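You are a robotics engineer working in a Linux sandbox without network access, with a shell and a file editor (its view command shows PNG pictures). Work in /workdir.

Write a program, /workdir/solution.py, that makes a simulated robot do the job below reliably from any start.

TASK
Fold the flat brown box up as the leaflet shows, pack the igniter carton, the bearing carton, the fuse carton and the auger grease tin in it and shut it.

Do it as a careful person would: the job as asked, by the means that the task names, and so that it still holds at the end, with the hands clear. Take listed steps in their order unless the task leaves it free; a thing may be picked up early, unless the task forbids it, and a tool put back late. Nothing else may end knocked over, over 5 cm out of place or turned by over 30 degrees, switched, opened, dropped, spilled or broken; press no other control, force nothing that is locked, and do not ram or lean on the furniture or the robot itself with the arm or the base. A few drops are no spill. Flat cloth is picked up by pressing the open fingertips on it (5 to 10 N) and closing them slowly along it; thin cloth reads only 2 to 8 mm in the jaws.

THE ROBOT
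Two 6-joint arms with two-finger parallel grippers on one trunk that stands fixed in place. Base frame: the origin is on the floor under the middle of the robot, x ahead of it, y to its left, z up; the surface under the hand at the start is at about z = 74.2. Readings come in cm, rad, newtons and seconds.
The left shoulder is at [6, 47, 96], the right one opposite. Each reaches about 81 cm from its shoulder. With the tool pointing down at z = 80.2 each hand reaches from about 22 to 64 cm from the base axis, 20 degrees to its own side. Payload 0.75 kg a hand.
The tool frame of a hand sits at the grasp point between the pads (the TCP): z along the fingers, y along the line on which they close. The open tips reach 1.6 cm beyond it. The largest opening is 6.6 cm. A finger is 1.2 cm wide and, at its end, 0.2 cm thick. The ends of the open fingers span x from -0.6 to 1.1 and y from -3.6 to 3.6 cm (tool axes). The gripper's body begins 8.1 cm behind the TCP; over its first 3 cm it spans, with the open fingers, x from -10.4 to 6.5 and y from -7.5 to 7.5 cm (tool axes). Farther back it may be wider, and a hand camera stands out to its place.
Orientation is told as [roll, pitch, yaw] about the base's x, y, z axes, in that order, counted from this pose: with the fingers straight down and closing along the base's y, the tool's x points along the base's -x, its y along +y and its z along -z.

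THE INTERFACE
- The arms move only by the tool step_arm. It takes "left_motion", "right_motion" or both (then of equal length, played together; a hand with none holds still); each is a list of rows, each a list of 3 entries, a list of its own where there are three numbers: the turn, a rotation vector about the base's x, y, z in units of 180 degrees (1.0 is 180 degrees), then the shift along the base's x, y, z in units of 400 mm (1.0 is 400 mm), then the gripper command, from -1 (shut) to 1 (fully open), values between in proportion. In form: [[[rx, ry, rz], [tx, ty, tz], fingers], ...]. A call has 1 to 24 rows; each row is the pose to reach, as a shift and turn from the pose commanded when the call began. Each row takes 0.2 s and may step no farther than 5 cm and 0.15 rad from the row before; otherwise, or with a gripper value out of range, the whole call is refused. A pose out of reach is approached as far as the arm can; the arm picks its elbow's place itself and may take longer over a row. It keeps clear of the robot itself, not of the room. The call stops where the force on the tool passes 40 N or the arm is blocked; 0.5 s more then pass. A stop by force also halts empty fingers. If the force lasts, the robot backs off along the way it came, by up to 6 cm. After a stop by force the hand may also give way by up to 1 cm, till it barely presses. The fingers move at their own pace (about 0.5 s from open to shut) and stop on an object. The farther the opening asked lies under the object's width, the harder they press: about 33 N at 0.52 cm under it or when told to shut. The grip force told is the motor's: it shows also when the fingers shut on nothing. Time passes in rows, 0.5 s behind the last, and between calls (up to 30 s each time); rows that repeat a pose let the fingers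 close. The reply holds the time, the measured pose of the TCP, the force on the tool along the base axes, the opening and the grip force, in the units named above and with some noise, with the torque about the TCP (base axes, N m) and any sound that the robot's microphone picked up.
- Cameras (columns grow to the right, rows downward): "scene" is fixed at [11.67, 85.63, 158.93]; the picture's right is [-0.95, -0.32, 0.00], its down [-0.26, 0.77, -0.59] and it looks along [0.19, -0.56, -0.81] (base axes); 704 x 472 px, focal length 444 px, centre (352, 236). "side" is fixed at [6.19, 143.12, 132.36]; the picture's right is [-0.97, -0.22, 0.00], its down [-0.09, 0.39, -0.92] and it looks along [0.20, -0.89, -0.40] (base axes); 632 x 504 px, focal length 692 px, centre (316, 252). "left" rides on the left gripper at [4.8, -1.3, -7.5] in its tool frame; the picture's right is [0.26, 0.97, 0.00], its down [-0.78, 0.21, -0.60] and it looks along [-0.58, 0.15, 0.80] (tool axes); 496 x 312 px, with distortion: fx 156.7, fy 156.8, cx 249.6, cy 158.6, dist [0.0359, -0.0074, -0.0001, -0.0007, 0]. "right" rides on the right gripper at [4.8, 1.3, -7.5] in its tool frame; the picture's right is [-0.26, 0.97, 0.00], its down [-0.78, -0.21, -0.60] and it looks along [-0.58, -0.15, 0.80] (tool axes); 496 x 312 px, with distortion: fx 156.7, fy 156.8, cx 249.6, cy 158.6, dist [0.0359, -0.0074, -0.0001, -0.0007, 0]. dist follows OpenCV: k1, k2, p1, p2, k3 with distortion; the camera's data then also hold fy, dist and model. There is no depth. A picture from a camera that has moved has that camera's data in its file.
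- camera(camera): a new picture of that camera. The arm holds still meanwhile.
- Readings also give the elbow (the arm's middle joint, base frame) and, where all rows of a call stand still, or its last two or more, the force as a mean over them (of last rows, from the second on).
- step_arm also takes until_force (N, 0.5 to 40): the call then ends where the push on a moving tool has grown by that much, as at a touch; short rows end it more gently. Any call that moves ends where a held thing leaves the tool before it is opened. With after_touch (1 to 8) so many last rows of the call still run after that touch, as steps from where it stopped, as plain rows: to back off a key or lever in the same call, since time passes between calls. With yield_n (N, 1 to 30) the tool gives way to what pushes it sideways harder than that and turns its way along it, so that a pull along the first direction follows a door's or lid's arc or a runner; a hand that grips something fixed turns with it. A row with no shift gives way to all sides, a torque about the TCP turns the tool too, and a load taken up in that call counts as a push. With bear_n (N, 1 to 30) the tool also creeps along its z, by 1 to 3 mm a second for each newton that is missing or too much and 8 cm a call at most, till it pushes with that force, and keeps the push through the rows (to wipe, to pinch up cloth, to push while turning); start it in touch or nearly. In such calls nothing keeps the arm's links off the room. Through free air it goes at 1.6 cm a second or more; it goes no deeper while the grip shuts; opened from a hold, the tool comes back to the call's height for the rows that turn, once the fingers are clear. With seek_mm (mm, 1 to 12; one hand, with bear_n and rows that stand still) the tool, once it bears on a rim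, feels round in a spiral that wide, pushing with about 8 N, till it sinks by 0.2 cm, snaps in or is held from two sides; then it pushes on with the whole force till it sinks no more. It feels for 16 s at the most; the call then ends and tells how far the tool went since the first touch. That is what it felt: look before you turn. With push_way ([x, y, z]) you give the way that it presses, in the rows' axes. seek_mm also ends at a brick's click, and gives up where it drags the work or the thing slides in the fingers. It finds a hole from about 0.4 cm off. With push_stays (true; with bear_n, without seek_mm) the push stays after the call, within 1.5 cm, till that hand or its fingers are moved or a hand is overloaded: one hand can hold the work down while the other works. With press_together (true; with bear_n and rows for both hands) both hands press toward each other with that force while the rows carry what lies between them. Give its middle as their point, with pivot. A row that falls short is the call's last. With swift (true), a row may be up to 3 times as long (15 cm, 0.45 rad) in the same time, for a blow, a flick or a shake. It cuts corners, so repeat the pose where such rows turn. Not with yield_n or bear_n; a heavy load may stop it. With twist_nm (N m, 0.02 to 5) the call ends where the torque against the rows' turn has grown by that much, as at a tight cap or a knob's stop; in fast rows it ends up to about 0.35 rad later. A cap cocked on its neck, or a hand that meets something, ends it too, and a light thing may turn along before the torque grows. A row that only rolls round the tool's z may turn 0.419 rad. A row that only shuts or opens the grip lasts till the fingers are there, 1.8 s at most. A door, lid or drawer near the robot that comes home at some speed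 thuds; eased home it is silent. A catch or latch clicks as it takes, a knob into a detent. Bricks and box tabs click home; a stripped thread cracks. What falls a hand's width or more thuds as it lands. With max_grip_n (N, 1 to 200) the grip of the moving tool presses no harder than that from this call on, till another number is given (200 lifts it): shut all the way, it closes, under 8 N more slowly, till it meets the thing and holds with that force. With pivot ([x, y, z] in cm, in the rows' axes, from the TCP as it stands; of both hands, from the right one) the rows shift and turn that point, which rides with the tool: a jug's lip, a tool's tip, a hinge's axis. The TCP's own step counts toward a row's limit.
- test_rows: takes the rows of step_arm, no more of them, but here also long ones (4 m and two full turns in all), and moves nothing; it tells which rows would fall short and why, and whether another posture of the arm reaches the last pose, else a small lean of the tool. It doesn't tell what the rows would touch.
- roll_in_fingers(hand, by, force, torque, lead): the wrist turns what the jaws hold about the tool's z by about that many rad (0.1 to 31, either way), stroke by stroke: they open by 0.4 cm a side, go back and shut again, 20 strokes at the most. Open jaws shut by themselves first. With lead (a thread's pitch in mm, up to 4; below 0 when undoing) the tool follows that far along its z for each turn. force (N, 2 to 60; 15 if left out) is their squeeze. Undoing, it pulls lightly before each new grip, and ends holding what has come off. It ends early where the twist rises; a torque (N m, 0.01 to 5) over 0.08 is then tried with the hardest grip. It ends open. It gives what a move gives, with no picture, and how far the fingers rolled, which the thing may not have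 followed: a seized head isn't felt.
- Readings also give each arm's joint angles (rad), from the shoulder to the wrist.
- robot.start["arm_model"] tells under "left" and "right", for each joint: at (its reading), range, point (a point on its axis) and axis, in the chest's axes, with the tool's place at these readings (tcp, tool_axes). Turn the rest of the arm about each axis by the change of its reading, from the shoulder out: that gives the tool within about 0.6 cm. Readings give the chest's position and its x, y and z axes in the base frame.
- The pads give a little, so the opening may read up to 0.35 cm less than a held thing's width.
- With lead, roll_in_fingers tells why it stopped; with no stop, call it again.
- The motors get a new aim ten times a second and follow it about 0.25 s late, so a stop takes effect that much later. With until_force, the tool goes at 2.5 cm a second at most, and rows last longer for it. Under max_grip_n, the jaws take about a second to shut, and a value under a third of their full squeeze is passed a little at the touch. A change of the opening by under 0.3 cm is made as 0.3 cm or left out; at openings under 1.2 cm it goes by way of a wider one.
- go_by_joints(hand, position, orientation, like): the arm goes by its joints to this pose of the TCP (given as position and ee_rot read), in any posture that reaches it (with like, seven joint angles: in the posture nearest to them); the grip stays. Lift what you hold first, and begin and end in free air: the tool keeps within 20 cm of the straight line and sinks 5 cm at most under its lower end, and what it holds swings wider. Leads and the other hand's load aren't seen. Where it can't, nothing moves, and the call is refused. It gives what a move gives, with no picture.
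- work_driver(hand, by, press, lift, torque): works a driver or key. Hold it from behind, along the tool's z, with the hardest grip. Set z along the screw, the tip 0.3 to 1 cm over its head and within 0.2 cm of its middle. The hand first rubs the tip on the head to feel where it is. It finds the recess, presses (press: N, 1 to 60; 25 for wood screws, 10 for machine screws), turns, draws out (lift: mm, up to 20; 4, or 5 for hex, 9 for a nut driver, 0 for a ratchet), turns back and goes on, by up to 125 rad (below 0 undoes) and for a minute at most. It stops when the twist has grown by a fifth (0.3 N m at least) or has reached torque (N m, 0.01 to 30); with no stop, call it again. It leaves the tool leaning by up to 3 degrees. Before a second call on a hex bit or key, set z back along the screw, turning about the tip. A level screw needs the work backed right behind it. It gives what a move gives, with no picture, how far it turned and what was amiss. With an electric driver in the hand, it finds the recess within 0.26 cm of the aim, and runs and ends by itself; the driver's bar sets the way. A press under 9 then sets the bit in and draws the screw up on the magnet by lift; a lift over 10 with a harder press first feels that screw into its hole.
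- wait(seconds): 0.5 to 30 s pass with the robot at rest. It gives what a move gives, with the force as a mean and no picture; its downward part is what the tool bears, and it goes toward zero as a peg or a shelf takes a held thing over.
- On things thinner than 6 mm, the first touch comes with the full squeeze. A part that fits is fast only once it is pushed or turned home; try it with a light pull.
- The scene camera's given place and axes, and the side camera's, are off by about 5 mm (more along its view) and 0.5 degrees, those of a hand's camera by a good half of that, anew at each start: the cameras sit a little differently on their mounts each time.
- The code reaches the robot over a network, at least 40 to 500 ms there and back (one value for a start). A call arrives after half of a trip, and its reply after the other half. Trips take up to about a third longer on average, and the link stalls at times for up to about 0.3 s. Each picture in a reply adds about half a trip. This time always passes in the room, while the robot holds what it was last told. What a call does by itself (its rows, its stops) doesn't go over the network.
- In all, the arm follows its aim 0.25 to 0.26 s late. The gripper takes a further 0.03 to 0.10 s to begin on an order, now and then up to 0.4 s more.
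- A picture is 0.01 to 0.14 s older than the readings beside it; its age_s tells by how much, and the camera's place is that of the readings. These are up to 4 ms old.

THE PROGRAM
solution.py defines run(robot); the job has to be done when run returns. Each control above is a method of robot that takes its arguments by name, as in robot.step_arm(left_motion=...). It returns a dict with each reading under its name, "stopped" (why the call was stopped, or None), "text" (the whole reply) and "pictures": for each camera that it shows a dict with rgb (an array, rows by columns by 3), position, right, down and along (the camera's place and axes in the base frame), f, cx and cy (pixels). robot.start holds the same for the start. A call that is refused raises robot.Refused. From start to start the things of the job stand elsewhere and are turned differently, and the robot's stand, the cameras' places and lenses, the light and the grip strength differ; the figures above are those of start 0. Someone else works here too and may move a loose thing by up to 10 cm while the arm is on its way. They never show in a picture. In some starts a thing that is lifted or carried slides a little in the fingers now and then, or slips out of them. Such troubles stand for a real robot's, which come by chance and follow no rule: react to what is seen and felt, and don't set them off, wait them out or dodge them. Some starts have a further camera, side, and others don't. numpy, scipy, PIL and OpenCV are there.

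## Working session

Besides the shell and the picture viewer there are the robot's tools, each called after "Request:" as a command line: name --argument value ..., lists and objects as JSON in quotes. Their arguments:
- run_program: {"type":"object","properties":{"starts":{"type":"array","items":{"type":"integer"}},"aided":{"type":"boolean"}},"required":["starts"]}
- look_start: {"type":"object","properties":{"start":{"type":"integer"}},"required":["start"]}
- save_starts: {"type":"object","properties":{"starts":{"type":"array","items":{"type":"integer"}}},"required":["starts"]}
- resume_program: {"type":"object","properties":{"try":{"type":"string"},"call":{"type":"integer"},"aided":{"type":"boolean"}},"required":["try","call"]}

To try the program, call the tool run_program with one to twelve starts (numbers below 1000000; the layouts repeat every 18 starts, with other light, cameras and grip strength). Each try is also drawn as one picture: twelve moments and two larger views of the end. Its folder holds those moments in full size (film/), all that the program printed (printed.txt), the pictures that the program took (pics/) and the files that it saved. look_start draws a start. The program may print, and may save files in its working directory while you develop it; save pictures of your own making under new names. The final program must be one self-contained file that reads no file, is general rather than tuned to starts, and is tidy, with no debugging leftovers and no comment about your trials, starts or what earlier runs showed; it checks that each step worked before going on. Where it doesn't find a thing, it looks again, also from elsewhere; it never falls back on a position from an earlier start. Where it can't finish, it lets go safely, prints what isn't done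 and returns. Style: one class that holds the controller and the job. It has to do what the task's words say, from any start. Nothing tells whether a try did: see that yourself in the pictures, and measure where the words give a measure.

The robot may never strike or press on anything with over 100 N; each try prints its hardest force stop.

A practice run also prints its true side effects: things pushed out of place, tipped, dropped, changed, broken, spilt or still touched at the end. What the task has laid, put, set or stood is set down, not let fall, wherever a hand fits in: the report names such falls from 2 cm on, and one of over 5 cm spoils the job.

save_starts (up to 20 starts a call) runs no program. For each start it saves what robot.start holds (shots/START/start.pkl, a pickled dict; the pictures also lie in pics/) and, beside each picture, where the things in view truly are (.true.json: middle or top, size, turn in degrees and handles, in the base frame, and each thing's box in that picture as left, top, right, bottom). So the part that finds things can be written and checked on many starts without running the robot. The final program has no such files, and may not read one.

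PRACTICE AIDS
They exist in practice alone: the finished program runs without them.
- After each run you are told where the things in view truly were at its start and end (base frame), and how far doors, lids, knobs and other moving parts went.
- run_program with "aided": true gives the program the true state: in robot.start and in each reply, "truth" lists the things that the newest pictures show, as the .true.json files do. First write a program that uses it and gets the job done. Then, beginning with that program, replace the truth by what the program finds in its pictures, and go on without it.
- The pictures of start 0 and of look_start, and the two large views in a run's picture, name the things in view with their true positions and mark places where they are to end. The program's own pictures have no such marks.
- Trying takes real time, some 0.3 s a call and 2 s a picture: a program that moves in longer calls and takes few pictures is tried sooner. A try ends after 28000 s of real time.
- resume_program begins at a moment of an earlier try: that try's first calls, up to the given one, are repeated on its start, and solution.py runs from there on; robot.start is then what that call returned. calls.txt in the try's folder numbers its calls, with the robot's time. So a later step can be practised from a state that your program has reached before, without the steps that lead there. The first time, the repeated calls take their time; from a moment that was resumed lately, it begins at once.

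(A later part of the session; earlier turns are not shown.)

Request:
run_program --starts '[141,142,143,144,145,146,147,148,149,150,151,152]'

```text
start 141: the program ran to its end; ended at 832 s after 623 calls; force stops 1, the hardest at 40 N; side effects: none; picture: runs/094_start141/film.png
truly, at the start (base frame, cm): flat brown box middle [30.1, 15.9, 74.3], turned -20.0 degrees; igniter carton middle [30.1, -29.9, 75.3], turned -5.0 degrees; flat brown box inside top [30.2, 16.1, 74.5], turned -20.0 degrees; bearing carton middle [48.4, -15.2, 75.2], turned -91.0 degrees; fuse carton middle [33.4, -21.0, 75.2], turned 32.0 degrees; auger grease tin middle [26.5, -9.1, 75.3], turned 95.0 degrees; flat brown box right side middle [42.0, 11.6, 74.3], turned to 0.0 degrees (shut 90.0, open 0.0); flat brown box front wall middle [26.1, 5.0, 74.3], turned to -0.0 degrees (shut 90.0, open 0.0); flat brown box right front ear middle [37.9, 0.6, 74.3], turned to -0.0 degrees (shut 90.0, open 0.0); flat brown box wall top middle [25.2, 2.4, 74.3], turned to -0.0 degrees (shut 90.0, open 0.0); flat brown box inner wall middle [24.2, -0.2, 74.3], turned to 0.0 degrees (shut 90.0, open 0.0); flat brown box right back ear middle [46.0, 22.5, 74.3], turned to 0.0 degrees (shut 90.0, open 0.0); flat brown box back wall middle [34.1, 26.8, 74.3], turned to -0.0 degrees (shut 90.0, open 0.0); flat brown box left side middle [18.3, 20.3, 74.3], turned to 0.0 degrees (shut 90.0, open 0.0); flat brown box left back ear middle [22.3, 31.1, 74.3], turned to 0.0 degrees (shut 90.0, open 0.0); flat brown box lid middle [38.0, 37.3, 74.3], turned to 0.0 degrees (shut 90.0, open 0.0)
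truly, at the end (base frame, cm): flat brown box inside top [34.3, -4.3, 74.5], turned -4.0 degrees; flat brown box wall top middle [33.6, -13.3, 79.3], turned to 84.8 degrees (shut 90.0, open 0.0); flat brown box front wall middle [33.6, -13.6, 76.8], turned to 89.4 degrees (shut 90.0, open 0.0); flat brown box inner wall middle [33.6, -12.9, 76.9], turned to 94.3 degrees (shut 90.0, open 0.0); flat brown box lid flap middle [33.7, -12.4, 76.6], turned to 85.2 degrees (shut 90.0, open 0.0); flat brown box back wall middle [35.0, 4.8, 76.8], turned to 87.6 degrees (shut 90.0, open 0.0); flat brown box lid middle [34.3, -3.7, 78.9], turned to 94.6 degrees (shut 90.0, open 0.0); flat brown box left side middle [24.2, -3.7, 76.8], turned to 90.8 degrees (shut 90.0, open 0.0); flat brown box right lid wing middle [43.9, -4.7, 77.0], turned to 93.6 degrees (shut 90.0, open 0.0); flat brown box right side middle [44.4, -5.2, 76.8], turned to 90.0 degrees (shut 90.0, open 0.0); box leaflet middle [62.5, 31.8, 87.5], turned -96.0 degrees
truly, parts that move: flat brown box right side turns from 90 (shut) to 0 (open) degrees: 0 at the start, 0 to 147.8 on the way, 90 at the end; flat brown box front wall turns from 90 (shut) to 0 (open) degrees: -0 at the start, -0.7 to 90 on the way, 89.4 at the end; flat brown box right front ear turns from 90 (shut) to 0 (open) degrees: -0 at the start, -32.5 to 157.8 on the way, 89.6 at the end; flat brown box wall top turns from 90 (shut) to 0 (open) degrees: -0 at the start, -0 to 97.5 on the way, 84.8 at the end; flat brown box inner wall turns from 90 (shut) to 0 (open) degrees: 0 at the start, 0 to 110 on the way, 94.3 at the end; flat brown box right back ear turns from 90 (shut) to 0 (open) degrees: 0 at the start, -32.4 to 162.4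 on the way, 90 at the end; flat brown box back wall turns from 90 (shut) to 0 (open) degrees: -0 at the start, -0.3 to 90.5 on the way, 87.6 at the end; flat brown box left side turns from 90 (shut) to 0 (open) degrees: 0 at the start, 0 to 148.1 on the way, 90.8 at the end
The box is folded, packed and shut.

start 142: the program ran to its end; ended at 1075 s after 645 calls; force stops 0; side effects: none; picture: runs/094_start142/film.png
truly, at the start (base frame, cm): flat brown box middle [31.7, 14.8, 74.3], turned -1.0 degrees; igniter carton middle [33.3, -18.8, 75.3], turned -59.0 degrees; flat brown box inside top [31.7, 15.0, 74.5], turned -1.0 degrees; bearing carton middle [44.0, -25.2, 75.2], turned -164.0 degrees; fuse carton middle [49.9, -14.9, 75.2], turned -30.0 degrees; auger grease tin middle [34.4, -31.3, 75.3], turned -118.0 degrees; flat brown box front wall middle [31.5, 3.2, 74.3], turned to -0.0 degrees (shut 90.0, open 0.0); flat brown box wall top middle [31.4, 0.4, 74.3], turned to -0.0 degrees (shut 90.0, open 0.0); flat brown box inner wall middle [31.3, -2.3, 74.3], turned to 0.0 degrees (shut 90.0, open 0.0); flat brown box left front ear middle [18.9, 3.4, 74.3], turned to -0.0 degrees (shut 90.0, open 0.0); flat brown box left side middle [19.1, 15.1, 74.3], turned to 0.0 degrees (shut 90.0, open 0.0); flat brown box right front ear middle [44.1, 2.8, 74.3], turned to -0.0 degrees (shut 90.0, open 0.0); flat brown box right side middle [44.3, 14.6, 74.3], turned to 0.0 degrees (shut 90.0, open 0.0); flat brown box back wall middle [31.9, 26.5, 74.3], turned to -0.0 degrees (shut 90.0, open 0.0); flat brown box left back ear middle [19.3, 26.7, 74.3], turned to 0.0 degrees (shut 90.0, open 0.0); flat brown box right back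 ear middle [44.5, 26.2, 74.3], turned to 0.0 degrees (shut 90.0, open 0.0)
truly, at the end (base frame, cm): flat brown box inside top [33.9, -4.8, 74.5], turned -3.0 degrees; flat brown box wall top middle [33.4, -13.8, 79.3], turned to 82.1 degrees (shut 90.0, open 0.0); flat brown box front wall middle [33.4, -14.1, 76.8], turned to 89.5 degrees (shut 90.0, open 0.0); flat brown box inner wall middle [33.4, -13.4, 76.9], turned to 97.0 degrees (shut 90.0, open 0.0); flat brown box lid flap middle [33.4, -13.0, 76.6], turned to 85.1 degrees (shut 90.0, open 0.0); flat brown box back wall middle [34.4, 4.3, 76.8], turned to 87.6 degrees (shut 90.0, open 0.0); flat brown box lid middle [33.9, -4.3, 78.9], turned to 94.6 degrees (shut 90.0, open 0.0); flat brown box left lid wing middle [24.4, -4.0, 77.0], turned to 93.5 degrees (shut 90.0, open 0.0); flat brown box left side middle [23.8, -4.4, 76.8], turned to 90.6 degrees (shut 90.0, open 0.0); flat brown box right side middle [44.0, -5.5, 76.8], turned to 90.0 degrees (shut 90.0, open 0.0); box leaflet middle [65.5, 11.7, 87.5], turned -97.0 degrees
truly, parts that move: flat brown box front wall turns from 90 (shut) to 0 (open) degrees: -0 at the start, -0.1 to 90.5 on the way, 89.5 at the end; flat brown box wall top turns from 90 (shut) to 0 (open) degrees: -0 at the start, -0 to 98.1 on the way, 82.1 at the end; flat brown box inner wall turns from 90 (shut) to 0 (open) degrees: 0 at the start, 0 to 110 on the way, 97 at the end; flat brown box left front ear turns from 90 (shut) to 0 (open) degrees: -0 at the start, -56.2 to 158.2 on the way, 89.6 at the end; flat brown box left side turns from 90 (shut) to 0 (open) degrees: 0 at the start, 0 to 154 on the way, 90.6 at the end; flat brown box right front ear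 turns from 90 (shut) to 0 (open) degrees: -0 at the start, -32.5 to 159.5 on the way, 89.6 at the end; flat brown box right side turns from 90 (shut) to 0 (open) degrees: 0 at the start, 0 to 147.8 on the way, 90 at the end; flat brown box back wall turns from 90 (shut) to 0 (open) degrees: -0 at the start, -0.7 to 90.5 on the way, 87.6 at the end
The box is folded, packed and shut.

start 143: the program ran to its end; ended at 916 s after 659 calls; force stops 0; side effects: none; picture: runs/094_start143/film.png
truly, at the start (base frame, cm): flat brown box middle [38.7, 25.0, 74.3], turned 11.0 degrees; igniter carton middle [44.9, -4.5, 75.3], turned -6.0 degrees; flat brown box inside top [38.7, 25.1, 74.5], turned 11.0 degrees; bearing carton middle [25.2, -22.4, 75.2], turned 86.0 degrees; fuse carton middle [36.3, -13.3, 75.2], turned 42.0 degrees; auger grease tin middle [53.4, -12.9, 75.3], turned 173.0 degrees; flat brown box front wall middle [40.9, 13.6, 74.3], turned to -0.0 degrees (shut 90.0, open 0.0); flat brown box wall top middle [41.4, 10.8, 74.3], turned to -0.0 degrees (shut 90.0, open 0.0); flat brown box inner wall middle [42.0, 8.1, 74.3], turned to 0.0 degrees (shut 90.0, open 0.0); flat brown box left front ear middle [28.6, 11.1, 74.3], turned to -0.0 degrees (shut 90.0, open 0.0); flat brown box left side middle [26.3, 22.6, 74.3], turned to 0.0 degrees (shut 90.0, open 0.0); flat brown box right front ear middle [53.3, 15.8, 74.3], turned to -0.0 degrees (shut 90.0, open 0.0); flat brown box right side middle [51.1, 27.3, 74.3], turned to 0.0 degrees (shut 90.0, open 0.0); flat brown box back wall middle [36.5, 36.4, 74.3], turned to -0.0 degrees (shut 90.0, open 0.0); flat brown box left back ear middle [24.2, 34.0, 74.3],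 turned to 0.0 degrees (shut 90.0, open 0.0); flat brown box right back ear middle [48.9, 38.7, 74.3], turned to 0.0 degrees (shut 90.0, open 0.0)
truly, at the end (base frame, cm): flat brown box inside top [33.8, -4.1, 74.5], turned -3.0 degrees; flat brown box wall top middle [33.3, -13.1, 79.3], turned to 82.3 degrees (shut 90.0, open 0.0); flat brown box front wall middle [33.3, -13.4, 76.8], turned to 89.5 degrees (shut 90.0, open 0.0); flat brown box inner wall middle [33.3, -12.7, 76.9], turned to 96.8 degrees (shut 90.0, open 0.0); flat brown box lid flap middle [33.4, -12.2, 76.7], turned to 85.7 degrees (shut 90.0, open 0.0); flat brown box back wall middle [34.3, 5.0, 76.8], turned to 87.5 degrees (shut 90.0, open 0.0); flat brown box lid middle [33.8, -3.5, 79.0], turned to 94.0 degrees (shut 90.0, open 0.0); flat brown box left lid wing middle [24.2, -3.3, 77.1], turned to 91.5 degrees (shut 90.0, open 0.0); flat brown box left side middle [23.7, -3.7, 76.8], turned to 90.5 degrees (shut 90.0, open 0.0); flat brown box right side middle [43.9, -4.8, 76.8], turned to 90.2 degrees (shut 90.0, open 0.0); box leaflet middle [70.2, 26.1, 87.5], turned -104.0 degrees
truly, parts that move: flat brown box front wall turns from 90 (shut) to 0 (open) degrees: -0 at the start, -0.8 to 90 on the way, 89.5 at the end; flat brown box wall top turns from 90 (shut) to 0 (open) degrees: -0 at the start, -0 to 97.5 on the way, 82.3 at the end; flat brown box inner wall turns from 90 (shut) to 0 (open) degrees: 0 at the start, 0 to 109.4 on the way, 96.8 at the end; flat brown box left front ear turns from 90 (shut) to 0 (open) degrees: -0 at the start, -34.1 to 158.4 on the way, 89.6 at the end; flat brown box left side turns from 90 (shut) to 0 (open) degrees: 0 at the start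, 0 to 148 on the way, 90.5 at the end; flat brown box right front ear turns from 90 (shut) to 0 (open) degrees: -0 at the start, -28 to 156 on the way, 89.6 at the end; flat brown box right side turns from 90 (shut) to 0 (open) degrees: 0 at the start, 0 to 146.8 on the way, 90.2 at the end; flat brown box back wall turns from 90 (shut) to 0 (open) degrees: -0 at the start, -0.6 to 90.5 on the way, 87.5 at the end
The box is folded, packed and shut.

start 144: the program ran to its end; ended at 982 s after 728 calls; force stops 0; side effects: none; picture: runs/094_start144/film.png
truly, at the start (base frame, cm): flat brown box middle [31.2, 32.9, 74.3], turned -3.0 degrees; igniter carton middle [24.9, -4.1, 75.3], turned -105.0 degrees; flat brown box inside top [31.2, 33.0, 74.5], turned -3.0 degrees; bearing carton middle [33.6, -17.2, 75.2], turned 5.0 degrees; fuse carton middle [45.9, 7.3, 75.2], turned 137.0 degrees; auger grease tin middle [47.9, -8.9, 75.3], turned 30.0 degrees; flat brown box right front ear middle [43.2, 20.5, 74.3], turned to -0.0 degrees (shut 90.0, open 0.0); flat brown box front wall middle [30.7, 21.2, 74.3], turned to -0.0 degrees (shut 90.0, open 0.0); flat brown box right side middle [43.8, 32.2, 74.3], turned to 0.0 degrees (shut 90.0, open 0.0); flat brown box wall top middle [30.5, 18.5, 74.3], turned to -0.0 degrees (shut 90.0, open 0.0); flat brown box inner wall middle [30.4, 15.7, 74.3], turned to 0.0 degrees (shut 90.0, open 0.0); flat brown box right back ear middle [44.4, 43.8, 74.3], turned to 0.0 degrees (shut 90.0, open 0.0); flat brown box left front ear middle [18.1, 21.7, 74.3], turned to -0.0 degrees (shut 90.0, open 0.0); box leaflet middle [66.6, 29.3, 87.5], turned -101.0 degrees; flat brown box back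 wall middle [31.8, 44.5, 74.3], turned to -0.0 degrees (shut 90.0, open 0.0); flat brown box left side middle [18.6, 33.5, 74.3], turned to 0.0 degrees (shut 90.0, open 0.0)
truly, at the end (base frame, cm): flat brown box inside top [34.7, -3.9, 74.5], turned -3.0 degrees; flat brown box wall top middle [34.2, -12.9, 79.3], turned to 86.4 degrees (shut 90.0, open 0.0); flat brown box front wall middle [34.2, -13.3, 76.8], turned to 89.4 degrees (shut 90.0, open 0.0); flat brown box inner wall middle [34.2, -12.5, 76.9], turned to 92.8 degrees (shut 90.0, open 0.0); flat brown box lid flap middle [34.3, -12.1, 76.6], turned to 85.1 degrees (shut 90.0, open 0.0); flat brown box back wall middle [35.2, 5.2, 76.8], turned to 87.6 degrees (shut 90.0, open 0.0); flat brown box lid middle [34.7, -3.4, 78.9], turned to 94.6 degrees (shut 90.0, open 0.0); flat brown box left side middle [24.6, -3.6, 76.8], turned to 90.7 degrees (shut 90.0, open 0.0); flat brown box right side middle [44.8, -4.6, 76.8], turned to 90.6 degrees (shut 90.0, open 0.0); box leaflet middle [66.6, 29.3, 87.5], turned -101.0 degrees
truly, parts that move: flat brown box right front ear turns from 90 (shut) to 0 (open) degrees: -0 at the start, -29.4 to 158.5 on the way, 89.6 at the end; flat brown box front wall turns from 90 (shut) to 0 (open) degrees: -0 at the start, -0 to 90 on the way, 89.4 at the end; flat brown box right side turns from 90 (shut) to 0 (open) degrees: 0 at the start, 0 to 147.1 on the way, 90.6 at the end; flat brown box wall top turns from 90 (shut) to 0 (open) degrees: -0 at the start, -0 to 97.5 on the way, 86.4 at the end; flat brown box inner wall turns from 90 (shut) to 0 (open) degrees: 0 at the start, 0 to 109.5 on the way, 92.8 at the end; flat brown box right back ear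 turns from 90 (shut) to 0 (open) degrees: 0 at the start, -29.4 to 163.9 on the way, 90 at the end; flat brown box left front ear turns from 90 (shut) to 0 (open) degrees: -0 at the start, -39.6 to 157.2 on the way, 89.6 at the end; flat brown box back wall turns from 90 (shut) to 0 (open) degrees: -0 at the start, -0.7 to 90.5 on the way, 87.6 at the end
The box is folded, packed and shut.

start 145: the program ran to its end; ended at 1228 s after 690 calls; force stops 1, the hardest at 40 N; side effects: none; picture: runs/094_start145/film.png
truly, at the start (base frame, cm): flat brown box middle [43.3, 11.5, 74.3], turned 9.0 degrees; igniter carton middle [39.8, -28.2, 75.3], turned 156.0 degrees; flat brown box inside top [43.2, 11.7, 74.5], turned 9.0 degrees; bearing carton middle [59.5, -22.8, 75.2], turned 118.0 degrees; fuse carton middle [44.1, -19.2, 75.2], turned -176.0 degrees; auger grease tin middle [36.7, -40.7, 75.3], turned -98.0 degrees; flat brown box left front ear middle [32.8, -2.1, 74.3], turned to -0.0 degrees (shut 90.0, open 0.0); flat brown box left side middle [30.8, 9.5, 74.3], turned to 0.0 degrees (shut 90.0, open 0.0); flat brown box front wall middle [45.2, 0.1, 74.3], turned to -0.0 degrees (shut 90.0, open 0.0); flat brown box wall top middle [45.6, -2.7, 74.3], turned to -0.0 degrees (shut 90.0, open 0.0); flat brown box inner wall middle [46.1, -5.4, 74.3], turned to 0.0 degrees (shut 90.0, open 0.0); flat brown box left back ear middle [28.9, 20.9, 74.3], turned to 0.0 degrees (shut 90.0, open 0.0); flat brown box back wall middle [41.3, 23.0, 74.3], turned to -0.0 degrees (shut 90.0, open 0.0); flat brown box right front ear middle [57.6, 2.0, 74.3], turned to -0.0 degrees (shut 90.0, open 0.0); flat brown box right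 side middle [55.7, 13.6, 74.3], turned to 0.0 degrees (shut 90.0, open 0.0); flat brown box left lid wing middle [28.0, 32.4, 74.3], turned to 0.0 degrees (shut 90.0, open 0.0)
truly, at the end (base frame, cm): flat brown box middle [34.1, -4.9, 74.3], turned -4.0 degrees; flat brown box inside top [34.1, -4.8, 74.5], turned -4.0 degrees; flat brown box wall top middle [33.5, -13.8, 79.3], turned to 83.1 degrees (shut 90.0, open 0.0); flat brown box front wall middle [33.5, -14.1, 76.8], turned to 89.5 degrees (shut 90.0, open 0.0); flat brown box inner wall middle [33.5, -13.4, 76.9], turned to 96.0 degrees (shut 90.0, open 0.0); flat brown box lid flap middle [33.6, -12.9, 76.6], turned to 85.2 degrees (shut 90.0, open 0.0); flat brown box back wall middle [34.8, 4.3, 76.8], turned to 87.6 degrees (shut 90.0, open 0.0); flat brown box left back ear middle [27.4, 4.4, 76.8], turned to 89.5 degrees (shut 90.0, open 0.0); flat brown box lid middle [34.2, -4.2, 78.9], turned to 94.6 degrees (shut 90.0, open 0.0); flat brown box left side middle [24.0, -4.2, 76.8], turned to 90.3 degrees (shut 90.0, open 0.0); flat brown box right side middle [44.2, -5.6, 76.8], turned to 90.3 degrees (shut 90.0, open 0.0); box leaflet middle [76.7, 14.2, 87.5], turned -83.0 degrees
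truly, parts that move: flat brown box left front ear turns from 90 (shut) to 0 (open) degrees: -0 at the start, -41.6 to 159.5 on the way, 89.6 at the end; flat brown box left side turns from 90 (shut) to 0 (open) degrees: 0 at the start, 0 to 149.9 on the way, 90.3 at the end; flat brown box front wall turns from 90 (shut) to 0 (open) degrees: -0 at the start, -1.2 to 90 on the way, 89.5 at the end; flat brown box wall top turns from 90 (shut) to 0 (open) degrees: -0 at the start, -0 to 97.5 on the way, 83.1 at the end; flat brown box inner wall turns from 90 (shut) to 0 (open) degrees: 0 at the start, 0 to 110 on the way, 96 at the end; flat brown box left back ear turns from 90 (shut) to 0 (open) degrees: 0 at the start, -41.6 to 163.7 on the way, 89.5 at the end; flat brown box back wall turns from 90 (shut) to 0 (open) degrees: -0 at the start, -0.5 to 90.5 on the way, 87.6 at the end; flat brown box right front ear turns from 90 (shut) to 0 (open) degrees: -0 at the start, -27.7 to 159.4 on the way, 89.6 at the end
The box is folded, packed and shut.

start 146: the program ran to its end; ended at 868 s after 640 calls; force stops 0; side effects: none; picture: runs/094_start146/film.png
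truly, at the start (base frame, cm): flat brown box middle [34.2, 27.7, 74.3], turned 4.0 degrees; igniter carton middle [37.6, -15.4, 75.3], turned 122.0 degrees; flat brown box inside top [34.2, 27.9, 74.5], turned 4.0 degrees; bearing carton middle [24.6, -11.0, 75.2], turned -21.0 degrees; fuse carton middle [25.6, 0.9, 75.2], turned 69.0 degrees; auger grease tin middle [44.5, 2.8, 75.3], turned 21.0 degrees; flat brown box right side middle [46.8, 28.5, 74.3], turned to 0.0 degrees (shut 90.0, open 0.0); flat brown box back wall middle [33.5, 39.3, 74.3], turned to -0.0 degrees (shut 90.0, open 0.0); flat brown box right back ear middle [46.1, 40.0, 74.3], turned to 0.0 degrees (shut 90.0, open 0.0); flat brown box front wall middle [34.9, 16.1, 74.3], turned to -0.0 degrees (shut 90.0, open 0.0); flat brown box right front ear middle [47.5, 16.7, 74.3], turned to -0.0 degrees (shut 90.0, open 0.0); flat brown box inner wall middle [35.3, 10.6, 74.3], turned to 0.0 degrees (shut 90.0, open 0.0); flat brown box left side middle [21.6, 26.9, 74.3], turned to 0.0 degrees (shut 90.0, open 0.0); flat brown box wall top middle [35.1, 13.3, 74.3], turned to -0.0 degrees (shut 90.0, open 0.0); box leaflet middle [60.0, 43.4, 87.5], turned -87.0 degrees; flat brown box left back ear middle [20.9, 38.5, 74.3], turned to 0.0 degrees (shut 90.0, open 0.0)
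truly, at the end (base frame, cm): flat brown box inside top [33.3, -5.0, 74.5], turned -4.0 degrees; flat brown box wall top middle [32.7, -14.0, 79.3], turned to 81.4 degrees (shut 90.0, open 0.0); flat brown box front wall middle [32.6, -14.3, 76.8], turned to 89.5 degrees (shut 90.0, open 0.0); flat brown box inner wall middle [32.7, -13.6, 76.9], turned to 97.7 degrees (shut 90.0, open 0.0); flat brown box lid flap middle [32.7, -13.1, 76.6], turned to 85.1 degrees (shut 90.0, open 0.0); flat brown box back wall middle [34.0, 4.1, 76.8], turned to 87.6 degrees (shut 90.0, open 0.0); flat brown box lid middle [33.4, -4.4, 78.9], turned to 94.6 degrees (shut 90.0, open 0.0); flat brown box left lid wing middle [23.8, -4.0, 77.0], turned to 93.3 degrees (shut 90.0, open 0.0); flat brown box left side middle [23.2, -4.4, 76.8], turned to 90.7 degrees (shut 90.0, open 0.0); flat brown box right side middle [43.4, -5.9, 76.8], turned to 90.2 degrees (shut 90.0, open 0.0); box leaflet middle [60.0, 43.4, 87.5], turned -87.0 degrees
truly, parts that move: flat brown box right side turns from 90 (shut) to 0 (open) degrees: 0 at the start, 0 to 145.7 on the way, 90.2 at the end; flat brown box back wall turns from 90 (shut) to 0 (open) degrees: -0 at the start, -1.2 to 90.5 on the way, 87.6 at the end; flat brown box right back ear turns from 90 (shut) to 0 (open) degrees: 0 at the start, -26.4 to 165.6 on the way, 90 at the end; flat brown box front wall turns from 90 (shut) to 0 (open) degrees: -0 at the start, -0 to 89.9 on the way, 89.5 at the end; flat brown box right front ear turns from 90 (shut) to 0 (open) degrees: -0 at the start, -26.5 to 158.1 on the way, 89.6 at the end; flat brown box inner wall turns from 90 (shut) to 0 (open) degrees: 0 at the start, 0 to 108.8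 on the way, 97.7 at the end; flat brown box left side turns from 90 (shut) to 0 (open) degrees: 0 at the start, 0 to 149.4 on the way, 90.7 at the end; flat brown box wall top turns from 90 (shut) to 0 (open) degrees: -0 at the start, -0 to 97.5 on the way, 81.4 at the end
The box is folded, packed and shut.

start 147: the program ran to its end; ended at 1118 s after 722 calls; force stops 0; side effects: none; picture: runs/094_start147/film.png
truly, at the start (base frame, cm): flat brown box middle [33.9, 24.9, 74.3], turned -19.0 degrees; igniter carton middle [33.7, -7.4, 75.3], turned 100.0 degrees; flat brown box inside top [34.0, 25.0, 74.5], turned -19.0 degrees; bearing carton middle [23.4, -6.1, 75.2], turned -85.0 degrees; fuse carton middle [35.3, -20.1, 75.2], turned 176.0 degrees; auger grease tin middle [44.0, -5.2, 75.3], turned 112.0 degrees; flat brown box right front ear middle [41.9, 9.6, 74.3], turned to -0.0 degrees (shut 90.0, open 0.0); flat brown box right side middle [45.8, 20.7, 74.3], turned to 0.0 degrees (shut 90.0, open 0.0); flat brown box front wall middle [30.1, 13.9, 74.3], turned to -0.0 degrees (shut 90.0, open 0.0); flat brown box wall top middle [29.1, 11.3, 74.3], turned to -0.0 degrees (shut 90.0, open 0.0); flat brown box inner wall middle [28.2, 8.7, 74.3], turned to 0.0 degrees (shut 90.0, open 0.0); box leaflet middle [62.9, 17.9, 87.5], turned -101.0 degrees; flat brown box right back ear middle [49.7, 31.6, 74.3], turned to 0.0 degrees (shut 90.0, open 0.0); flat brown box back wall middle [37.8, 35.8, 74.3], turned to -0.0 degrees (shut 90.0, open 0.0); flat brown box left front ear middle [18.1, 18.0, 74.3], turned to -0.0 degrees (shut 90.0, open 0.0); flat brown box left side middle [22.0, 29.1, 74.3], turned to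 0.0 degrees (shut 90.0, open 0.0)
truly, at the end (base frame, cm): flat brown box inside top [33.7, -4.3, 74.5], turned -4.0 degrees; flat brown box wall top middle [33.1, -13.3, 79.2], turned to 91.8 degrees (shut 90.0, open 0.0); flat brown box front wall middle [33.0, -13.7, 76.8], turned to 89.4 degrees (shut 90.0, open 0.0); flat brown box inner wall middle [33.1, -13.0, 76.8], turned to 87.4 degrees (shut 90.0, open 0.0); flat brown box lid flap middle [33.1, -12.5, 76.6], turned to 85.1 degrees (shut 90.0, open 0.0); flat brown box back wall middle [34.3, 4.7, 76.8], turned to 87.6 degrees (shut 90.0, open 0.0); flat brown box lid middle [33.7, -3.8, 78.9], turned to 94.6 degrees (shut 90.0, open 0.0); flat brown box left side middle [23.6, -3.8, 76.8], turned to 90.7 degrees (shut 90.0, open 0.0); flat brown box right side middle [43.8, -5.2, 76.8], turned to 90.4 degrees (shut 90.0, open 0.0); box leaflet middle [62.9, 17.9, 87.5], turned -101.0 degrees
truly, parts that move: flat brown box right front ear turns from 90 (shut) to 0 (open) degrees: -0 at the start, -28.6 to 157.6 on the way, 89.6 at the end; flat brown box right side turns from 90 (shut) to 0 (open) degrees: 0 at the start, 0 to 147.2 on the way, 90.4 at the end; flat brown box front wall turns from 90 (shut) to 0 (open) degrees: -0 at the start, -2.6 to 90.5 on the way, 89.4 at the end; flat brown box wall top turns from 90 (shut) to 0 (open) degrees: -0 at the start, -0.3 to 97.5 on the way, 91.8 at the end; flat brown box inner wall turns from 90 (shut) to 0 (open) degrees: 0 at the start, 0 to 109.5 on the way, 87.4 at the end; flat brown box right back ear turns from 90 (shut) to 0 (open) degrees: 0 at the start, -28.5 to 164.6 on the way, 90 at the end; flat brown box back wall turns from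 90 (shut) to 0 (open) degrees: -0 at the start, -0.6 to 90.5 on the way, 87.6 at the end; flat brown box left front ear turns from 90 (shut) to 0 (open) degrees: -0 at the start, -49.3 to 92.3 on the way, 89.6 at the end
The box is folded, packed and shut.

start 148: the program ran to its end; ended at 1031 s after 630 calls; force stops 0; side effects: none; picture: runs/094_start148/film.png
truly, at the start (base frame, cm): flat brown box middle [36.3, 9.4, 74.3], turned 3.0 degrees; igniter carton middle [39.6, -16.9, 75.3], turned -72.0 degrees; flat brown box inside top [36.3, 9.5, 74.5], turned 3.0 degrees; bearing carton middle [51.0, -24.7, 75.2], turned 140.0 degrees; fuse carton middle [36.7, -28.7, 75.2], turned -78.0 degrees; auger grease tin middle [53.1, -12.4, 75.3], turned -42.0 degrees; flat brown box left side middle [23.7, 8.6, 74.3], turned to 0.0 degrees (shut 90.0, open 0.0); flat brown box left front ear middle [24.5, -3.1, 74.3], turned to -0.0 degrees (shut 90.0, open 0.0); flat brown box front wall middle [37.0, -2.3, 74.3], turned to -0.0 degrees (shut 90.0, open 0.0); flat brown box wall top middle [37.2, -5.0, 74.3], turned to -0.0 degrees (shut 90.0, open 0.0); flat brown box left back ear middle [23.1, 20.2, 74.3], turned to 0.0 degrees (shut 90.0, open 0.0); flat brown box inner wall middle [37.4, -7.8, 74.3], turned to 0.0 degrees (shut 90.0, open 0.0); flat brown box back wall middle [35.7, 21.0, 74.3], turned to -0.0 degrees (shut 90.0, open 0.0); flat brown box right side middle [48.9, 10.1, 74.3], turned to 0.0 degrees (shut 90.0, open 0.0); flat brown box right front ear middle [49.6, -1.6, 74.3], turned to -0.0 degrees (shut 90.0, open 0.0); flat brown box right back ear middle [48.2, 21.7, 74.3], turned to 0.0 degrees (shut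 90.0, open 0.0)
truly, at the end (base frame, cm): flat brown box middle [33.9, -4.1, 74.3], turned -3.0 degrees; flat brown box inside top [33.9, -3.9, 74.5], turned -3.0 degrees; flat brown box wall top middle [33.4, -12.9, 79.3], turned to 84.3 degrees (shut 90.0, open 0.0); flat brown box front wall middle [33.4, -13.2, 76.8], turned to 89.4 degrees (shut 90.0, open 0.0); flat brown box inner wall middle [33.4, -12.5, 76.9], turned to 94.9 degrees (shut 90.0, open 0.0); flat brown box lid flap middle [33.5, -12.1, 76.6], turned to 85.1 degrees (shut 90.0, open 0.0); flat brown box back wall middle [34.5, 5.2, 76.8], turned to 87.6 degrees (shut 90.0, open 0.0); flat brown box lid middle [34.0, -3.4, 78.9], turned to 94.6 degrees (shut 90.0, open 0.0); flat brown box left side middle [23.8, -3.5, 76.8], turned to 90.4 degrees (shut 90.0, open 0.0); flat brown box right side middle [44.0, -4.7, 76.8], turned to 90.8 degrees (shut 90.0, open 0.0); box leaflet middle [76.3, 11.2, 87.5], turned -80.0 degrees
truly, parts that move: flat brown box left side turns from 90 (shut) to 0 (open) degrees: 0 at the start, 0 to 147.7 on the way, 90.4 at the end; flat brown box left front ear turns from 90 (shut) to 0 (open) degrees: -0 at the start, -32.3 to 158 on the way, 89.6 at the end; flat brown box front wall turns from 90 (shut) to 0 (open) degrees: -0 at the start, -0 to 90.1 on the way, 89.4 at the end; flat brown box wall top turns from 90 (shut) to 0 (open) degrees: -0 at the start, -0 to 97.4 on the way, 84.3 at the end; flat brown box left back ear turns from 90 (shut) to 0 (open) degrees: 0 at the start, -32.2 to 163.4 on the way, 90 at the end; flat brown box inner wall turns from 90 (shut) to 0 (open) degrees: 0 at the start, 0 to 110 on the way, 94.9 at the end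; flat brown box back wall turns from 90 (shut) to 0 (open) degrees: -0 at the start, -0.7 to 90.5 on the way, 87.6 at the end; flat brown box right side turns from 90 (shut) to 0 (open) degrees: 0 at the start, 0 to 145.8 on the way, 90.8 at the end
The box is folded, packed and shut.

start 149: the program ran to its end; ended at 979 s after 702 calls; force stops 1, the hardest at 42 N; side effects: none; picture: runs/094_start149/film.png
truly, at the start (base frame, cm): flat brown box middle [47.6, 28.1, 74.3], turned 20.0 degrees; igniter carton middle [39.0, -0.2, 75.3], turned 118.0 degrees; flat brown box inside top [47.6, 28.2, 74.5], turned 20.0 degrees; bearing carton middle [51.8, -13.1, 75.2], turned 29.0 degrees; fuse carton middle [27.9, -6.9, 75.2], turned 99.0 degrees; auger grease tin middle [50.7, -1.6, 75.3], turned -59.0 degrees; socket holder middle [47.0, -81.5, 75.6], turned -90.0 degrees; flat brown box left side middle [35.8, 23.8, 74.3], turned to 0.0 degrees (shut 90.0, open 0.0); flat brown box left back ear middle [31.9, 34.7, 74.3], turned to 0.0 degrees (shut 90.0, open 0.0); flat brown box left front ear middle [39.8, 12.8, 74.3], turned to -0.0 degrees (shut 90.0, open 0.0); flat brown box back wall middle [43.7, 39.0, 74.3], turned to -0.0 degrees (shut 90.0, open 0.0); flat brown box front wall middle [51.6, 17.1, 74.3], turned to -0.0 degrees (shut 90.0, open 0.0); flat brown box wall top middle [52.5, 14.5, 74.3], turned to -0.0 degrees (shut 90.0, open 0.0); flat brown box inner wall middle [53.5, 11.9, 74.3], turned to 0.0 degrees (shut 90.0, open 0.0); flat brown box right side middle [59.5, 32.4, 74.3], turned to 0.0 degrees (shut 90.0, open 0.0); flat brown box left lid wing middle [28.9, 45.8, 74.3], turned to 0.0 degrees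 (shut 90.0, open 0.0)
truly, at the end (base frame, cm): flat brown box inside top [34.1, -4.8, 74.5], turned -3.0 degrees; flat brown box wall top middle [33.6, -13.8, 79.3], turned to 83.7 degrees (shut 90.0, open 0.0); flat brown box front wall middle [33.5, -14.2, 76.8], turned to 89.5 degrees (shut 90.0, open 0.0); flat brown box inner wall middle [33.6, -13.4, 76.9], turned to 95.5 degrees (shut 90.0, open 0.0); flat brown box lid flap middle [33.6, -13.0, 76.6], turned to 85.1 degrees (shut 90.0, open 0.0); flat brown box back wall middle [34.6, 4.3, 76.8], turned to 87.6 degrees (shut 90.0, open 0.0); flat brown box lid middle [34.1, -4.3, 78.9], turned to 94.6 degrees (shut 90.0, open 0.0); flat brown box left lid wing middle [24.5, -4.0, 77.0], turned to 93.1 degrees (shut 90.0, open 0.0); flat brown box left side middle [24.0, -4.4, 76.8], turned to 90.8 degrees (shut 90.0, open 0.0); flat brown box right side middle [44.2, -5.6, 76.8], turned to 90.3 degrees (shut 90.0, open 0.0)
truly, parts that move: flat brown box left side turns from 90 (shut) to 0 (open) degrees: 0 at the start, 0 to 148.9 on the way, 90.8 at the end; flat brown box left back ear turns from 90 (shut) to 0 (open) degrees: 0 at the start, -37.5 to 164.3 on the way, 89.5 at the end; flat brown box left front ear turns from 90 (shut) to 0 (open) degrees: -0 at the start, -37.5 to 156.7 on the way, 89.6 at the end; flat brown box back wall turns from 90 (shut) to 0 (open) degrees: -0 at the start, -0.8 to 90.5 on the way, 87.6 at the end; flat brown box front wall turns from 90 (shut) to 0 (open) degrees: -0 at the start, -0 to 90 on the way, 89.5 at the end; flat brown box wall top turns from 90 (shut) to 0 (open) degrees: -0 at the start, -0 to 97.6 on the way, 83.7 at the end; flat brown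 box inner wall turns from 90 (shut) to 0 (open) degrees: 0 at the start, 0 to 109.7 on the way, 95.5 at the end; flat brown box right side turns from 90 (shut) to 0 (open) degrees: 0 at the start, 0 to 145.9 on the way, 90.3 at the end
The box is folded, packed and shut.

start 150: the program ran to its end; ended at 879 s after 658 calls; force stops 1, the hardest at 40 N; side effects: none; picture: runs/094_start150/film.png
truly, at the start (base frame, cm): flat brown box middle [38.7, 18.2, 74.3], turned -11.0 degrees; igniter carton middle [28.8, -9.0, 75.3], turned -131.0 degrees; flat brown box inside top [38.7, 18.4, 74.5], turned -11.0 degrees; bearing carton middle [54.3, -9.2, 75.2], turned 97.0 degrees; fuse carton middle [47.2, -16.6, 75.2], turned 105.0 degrees; auger grease tin middle [45.0, -8.5, 75.3], turned 15.0 degrees; flat brown box back wall middle [40.8, 29.6, 74.3], turned to -0.0 degrees (shut 90.0, open 0.0); flat brown box left side middle [26.3, 20.5, 74.3], turned to 0.0 degrees (shut 90.0, open 0.0); flat brown box front wall middle [36.6, 6.8, 74.3], turned to -0.0 degrees (shut 90.0, open 0.0); flat brown box right side middle [51.1, 15.9, 74.3], turned to 0.0 degrees (shut 90.0, open 0.0); flat brown box wall top middle [36.0, 4.0, 74.3], turned to -0.0 degrees (shut 90.0, open 0.0); flat brown box left back ear middle [28.4, 31.9, 74.3], turned to 0.0 degrees (shut 90.0, open 0.0); flat brown box left front ear middle [24.1, 9.0, 74.3], turned to -0.0 degrees (shut 90.0, open 0.0); flat brown box inner wall middle [35.5, 1.3, 74.3], turned to 0.0 degrees (shut 90.0, open 0.0); flat brown box right back ear middle [53.2, 27.3, 74.3], turned to 0.0 degrees (shut 90.0, open 0.0); flat brown box right front ear middle [48.9, 4.3,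 74.3], turned to -0.0 degrees (shut 90.0, open 0.0)
truly, at the end (base frame, cm): flat brown box inside top [33.9, -5.7, 74.5], turned -4.0 degrees; flat brown box wall top middle [33.3, -14.7, 79.3], turned to 84.7 degrees (shut 90.0, open 0.0); flat brown box front wall middle [33.2, -15.1, 76.8], turned to 89.4 degrees (shut 90.0, open 0.0); flat brown box inner wall middle [33.3, -14.3, 76.9], turned to 94.4 degrees (shut 90.0, open 0.0); flat brown box lid flap middle [33.3, -13.9, 76.6], turned to 85.1 degrees (shut 90.0, open 0.0); flat brown box back wall middle [34.6, 3.3, 76.8], turned to 87.6 degrees (shut 90.0, open 0.0); flat brown box lid middle [33.9, -5.2, 78.9], turned to 94.6 degrees (shut 90.0, open 0.0); flat brown box left lid wing middle [24.4, -4.8, 77.0], turned to 95.0 degrees (shut 90.0, open 0.0); flat brown box left side middle [23.8, -5.2, 76.8], turned to 90.7 degrees (shut 90.0, open 0.0); flat brown box right side middle [44.0, -6.6, 76.8], turned to 90.0 degrees (shut 90.0, open 0.0); box leaflet middle [69.4, 24.2, 87.5], turned -100.0 degrees
truly, parts that move: flat brown box back wall turns from 90 (shut) to 0 (open) degrees: -0 at the start, -0.7 to 90.5 on the way, 87.6 at the end; flat brown box left side turns from 90 (shut) to 0 (open) degrees: 0 at the start, 0 to 153.1 on the way, 90.7 at the end; flat brown box front wall turns from 90 (shut) to 0 (open) degrees: -0 at the start, -0.1 to 90 on the way, 89.4 at the end; flat brown box right side turns from 90 (shut) to 0 (open) degrees: 0 at the start, 0 to 145.6 on the way, 90 at the end; flat brown box wall top turns from 90 (shut) to 0 (open) degrees: -0 at the start, -0 to 97.6 on the way, 84.7 at the end; flat brown box left back ear turns from 90 (shut) to 0 (open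) degrees: 0 at the start, -53.2 to 163.9 on the way, 90 at the end; flat brown box left front ear turns from 90 (shut) to 0 (open) degrees: -0 at the start, -53.2 to 160.3 on the way, 89.6 at the end; flat brown box inner wall turns from 90 (shut) to 0 (open) degrees: 0 at the start, 0 to 109.9 on the way, 94.4 at the end
The box is folded, packed and shut.

start 151: the program ran to its end; ended at 1025 s after 656 calls; force stops 1, the hardest at 40 N; side effects: none; picture: runs/094_start151/film.png
truly, at the start (base frame, cm): flat brown box middle [30.8, 24.1, 74.3], turned 9.0 degrees; igniter carton middle [30.9, -3.2, 75.3], turned -84.0 degrees; flat brown box inside top [30.7, 24.2, 74.5], turned 9.0 degrees; bearing carton middle [33.1, -21.1, 75.2], turned -47.0 degrees; fuse carton middle [42.0, -1.7, 75.2], turned 94.0 degrees; auger grease tin middle [39.0, -10.4, 75.3], turned 59.0 degrees; flat brown box right side middle [43.2, 26.1, 74.3], turned to 0.0 degrees (shut 90.0, open 0.0); box leaflet middle [62.1, 31.1, 87.5], turned -88.0 degrees; flat brown box right back ear middle [41.3, 37.5, 74.3], turned to 0.0 degrees (shut 90.0, open 0.0); flat brown box right front ear middle [45.1, 14.5, 74.3], turned to -0.0 degrees (shut 90.0, open 0.0); flat brown box back wall middle [28.9, 35.5, 74.3], turned to -0.0 degrees (shut 90.0, open 0.0); flat brown box front wall middle [32.7, 12.6, 74.3], turned to -0.0 degrees (shut 90.0, open 0.0); flat brown box wall top middle [33.1, 9.8, 74.3], turned to -0.0 degrees (shut 90.0, open 0.0); flat brown box right lid wing middle [38.4, 48.7, 74.3], turned to 0.0 degrees (shut 90.0, open 0.0); flat brown box inner wall middle [33.6, 7.1, 74.3], turned to 0.0 degrees (shut 90.0, open 0.0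); flat brown box lid middle [27.0, 46.5, 74.3], turned to 0.0 degrees (shut 90.0, open 0.0)
truly, at the end (base frame, cm): flat brown box inside top [34.8, -4.5, 74.5], turned -3.0 degrees; flat brown box wall top middle [34.4, -13.5, 79.3], turned to 90.4 degrees (shut 90.0, open 0.0); flat brown box front wall middle [34.4, -13.8, 76.8], turned to 89.4 degrees (shut 90.0, open 0.0); flat brown box inner wall middle [34.4, -13.1, 76.8], turned to 88.7 degrees (shut 90.0, open 0.0); flat brown box lid flap middle [34.4, -12.7, 76.6], turned to 85.1 degrees (shut 90.0, open 0.0); flat brown box back wall middle [35.2, 4.6, 76.8], turned to 87.6 degrees (shut 90.0, open 0.0); flat brown box lid middle [34.8, -4.0, 78.9], turned to 94.6 degrees (shut 90.0, open 0.0); flat brown box left lid wing middle [25.3, -3.8, 77.0], turned to 94.6 degrees (shut 90.0, open 0.0); flat brown box left side middle [24.7, -4.2, 76.8], turned to 90.6 degrees (shut 90.0, open 0.0); flat brown box right lid wing middle [44.4, -4.6, 77.0], turned to 92.4 degrees (shut 90.0, open 0.0); flat brown box right side middle [44.9, -5.1, 76.8], turned to 90.2 degrees (shut 90.0, open 0.0); box leaflet middle [62.1, 31.1, 87.5], turned -88.0 degrees
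truly, parts that move: flat brown box right side turns from 90 (shut) to 0 (open) degrees: 0 at the start, 0 to 150.3 on the way, 90.2 at the end; flat brown box right back ear turns from 90 (shut) to 0 (open) degrees: 0 at the start, -42.4 to 162.4 on the way, 90 at the end; flat brown box right front ear turns from 90 (shut) to 0 (open) degrees: -0 at the start, -42.4 to 157.6 on the way, 89.6 at the end; flat brown box back wall turns from 90 (shut) to 0 (open) degrees: -0 at the start, -0.8 to 90.5 on the way, 87.6 at the end; flat brown box front wall turns from 90 (shut) to 0 (open) degrees: -0 at the start, -0.5 to 90 on the way, 89.4 at the end; flat brown box wall top turns from 90 (shut) to 0 (open) degrees: -0 at the start, -0 to 97.4 on the way, 90.4 at the end; flat brown box right lid wing turns from 90 (shut) to 0 (open) degrees: 0 at the start, 0 to 172 on the way, 92.4 at the end; flat brown box inner wall turns from 90 (shut) to 0 (open) degrees: 0 at the start, 0 to 109.9 on the way, 88.7 at the end
The box is folded, packed and shut.

start 152: the program ran to its end; ended at 1212 s after 657 calls; force stops 0; side effects: none; picture: runs/094_start152/film.png
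truly, at the start (base frame, cm): flat brown box middle [28.5, 28.2, 74.3], turned 4.0 degrees; igniter carton middle [29.8, -0.2, 75.3], turned 6.0 degrees; flat brown box inside top [28.5, 28.4, 74.5], turned 4.0 degrees; bearing carton middle [24.4, -9.7, 75.2], turned -98.0 degrees; fuse carton middle [40.3, -20.4, 75.2], turned -111.0 degrees; auger grease tin middle [44.3, 0.4, 75.3], turned 168.0 degrees; flat brown box right back ear middle [40.1, 40.7, 74.3], turned to 0.0 degrees (shut 90.0, open 0.0); flat brown box right side middle [41.1, 29.2, 74.3], turned to 0.0 degrees (shut 90.0, open 0.0); box leaflet middle [64.6, 27.3, 87.5], turned -103.0 degrees; flat brown box right lid wing middle [38.3, 52.1, 74.3], turned to 0.0 degrees (shut 90.0, open 0.0); flat brown box back wall middle [27.6, 39.8, 74.3], turned to -0.0 degrees (shut 90.0, open 0.0); flat brown box inner wall middle [29.8, 11.1, 74.3], turned to 0.0 degrees (shut 90.0, open 0.0); flat brown box right front ear middle [42.0, 17.5, 74.3], turned to -0.0 degrees (shut 90.0, open 0.0); flat brown box lid middle [26.7, 50.9, 74.3], turned to 0.0 degrees (shut 90.0, open 0.0); flat brown box wall top middle [29.6, 13.8, 74.3], turned to -0.0 degrees (shut 90.0, open 0.0); flat brown box front wall middle [29.4, 16.6, 74.3], turned to -0.0 degrees (shut 90.0, open 0.0)
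truly, at the end (base frame, cm): flat brown box inside top [34.4, -5.5, 74.5], turned -4.0 degrees; flat brown box wall top middle [33.8, -14.5, 79.3], turned to 82.8 degrees (shut 90.0, open 0.0); flat brown box front wall middle [33.7, -14.8, 76.8], turned to 89.5 degrees (shut 90.0, open 0.0); flat brown box inner wall middle [33.8, -14.1, 76.9], turned to 96.3 degrees (shut 90.0, open 0.0); flat brown box lid flap middle [33.8, -13.6, 76.6], turned to 85.1 degrees (shut 90.0, open 0.0); flat brown box back wall middle [35.0, 3.6, 76.8], turned to 87.6 degrees (shut 90.0, open 0.0); flat brown box lid middle [34.4, -4.9, 78.9], turned to 94.6 degrees (shut 90.0, open 0.0); flat brown box left side middle [24.3, -4.9, 76.8], turned to 91.2 degrees (shut 90.0, open 0.0); flat brown box right lid wing middle [43.9, -5.8, 77.0], turned to 95.8 degrees (shut 90.0, open 0.0); flat brown box right side middle [44.5, -6.3, 76.8], turned to 90.1 degrees (shut 90.0, open 0.0); box leaflet middle [64.8, 27.3, 87.5], turned -103.0 degrees
truly, parts that move: flat brown box right back ear turns from 90 (shut) to 0 (open) degrees: 0 at the start, -27.9 to 164.4 on the way, 90 at the end; flat brown box right side turns from 90 (shut) to 0 (open) degrees: 0 at the start, 0 to 146.7 on the way, 90.1 at the end; flat brown box right lid wing turns from 90 (shut) to 0 (open) degrees: 0 at the start, 0 to 172 on the way, 95.8 at the end; flat brown box back wall turns from 90 (shut) to 0 (open) degrees: -0 at the start, -0.7 to 90.5 on the way, 87.6 at the end; flat brown box inner wall turns from 90 (shut) to 0 (open) degrees: 0 at the start, 0 to 109.8 on the way, 96.3 at the end; flat brown box right front ear turns from 90 (shut) to 0 (open) degrees: -0 at the start, -27.9 to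 157.1 on the way, 89.6 at the end; flat brown box lid turns from 90 (shut) to 0 (open) degrees: 0 at the start, -6.9 to 94.7 on the way, 94.6 at the end; flat brown box wall top turns from 90 (shut) to 0 (open) degrees: -0 at the start, -0 to 97.5 on the way, 82.8 at the end
The box is folded, packed and shut.
```

```bash
cd /workdir; cp full.py safe_4.py; ls runs/094_start141 runs/094_start141/film; head -5 runs/094_start141/calls.txt; grep -il "stop" runs/094_start141/*.txt; for k in 141 142 143 144 145 146 147 148 149 150 151 152; do echo "== $k: $(wc -l < runs/094_start$k/calls.txt)"; grep -i "stop\|thud\|left the" runs/094_start$k/calls.txt | cut -c1-200; done
```

```text
runs/094_start141:
calls.txt
film
film.png
pics
printed.txt
solution.py

runs/094_start141/film:
00_0s.png
01_88s.png
02_198s.png
03_340s.png
04_424s.png
05_499s.png
06_586s.png
07_624s.png
08_674s.png
09_708s.png
10_773s.png
11_832s.png
1 2.5 s step_arm
2 2.6 s camera
3 2.7 s camera
4 6.9 s step_arm
5 7.0 s camera
== 141: 623
== 142: 645
== 143: 659
== 144: 728
== 145: 690
== 146: 640
== 147: 722
== 148: 630
== 149: 702
== 150: 658
== 151: 656
== 152: 657
```

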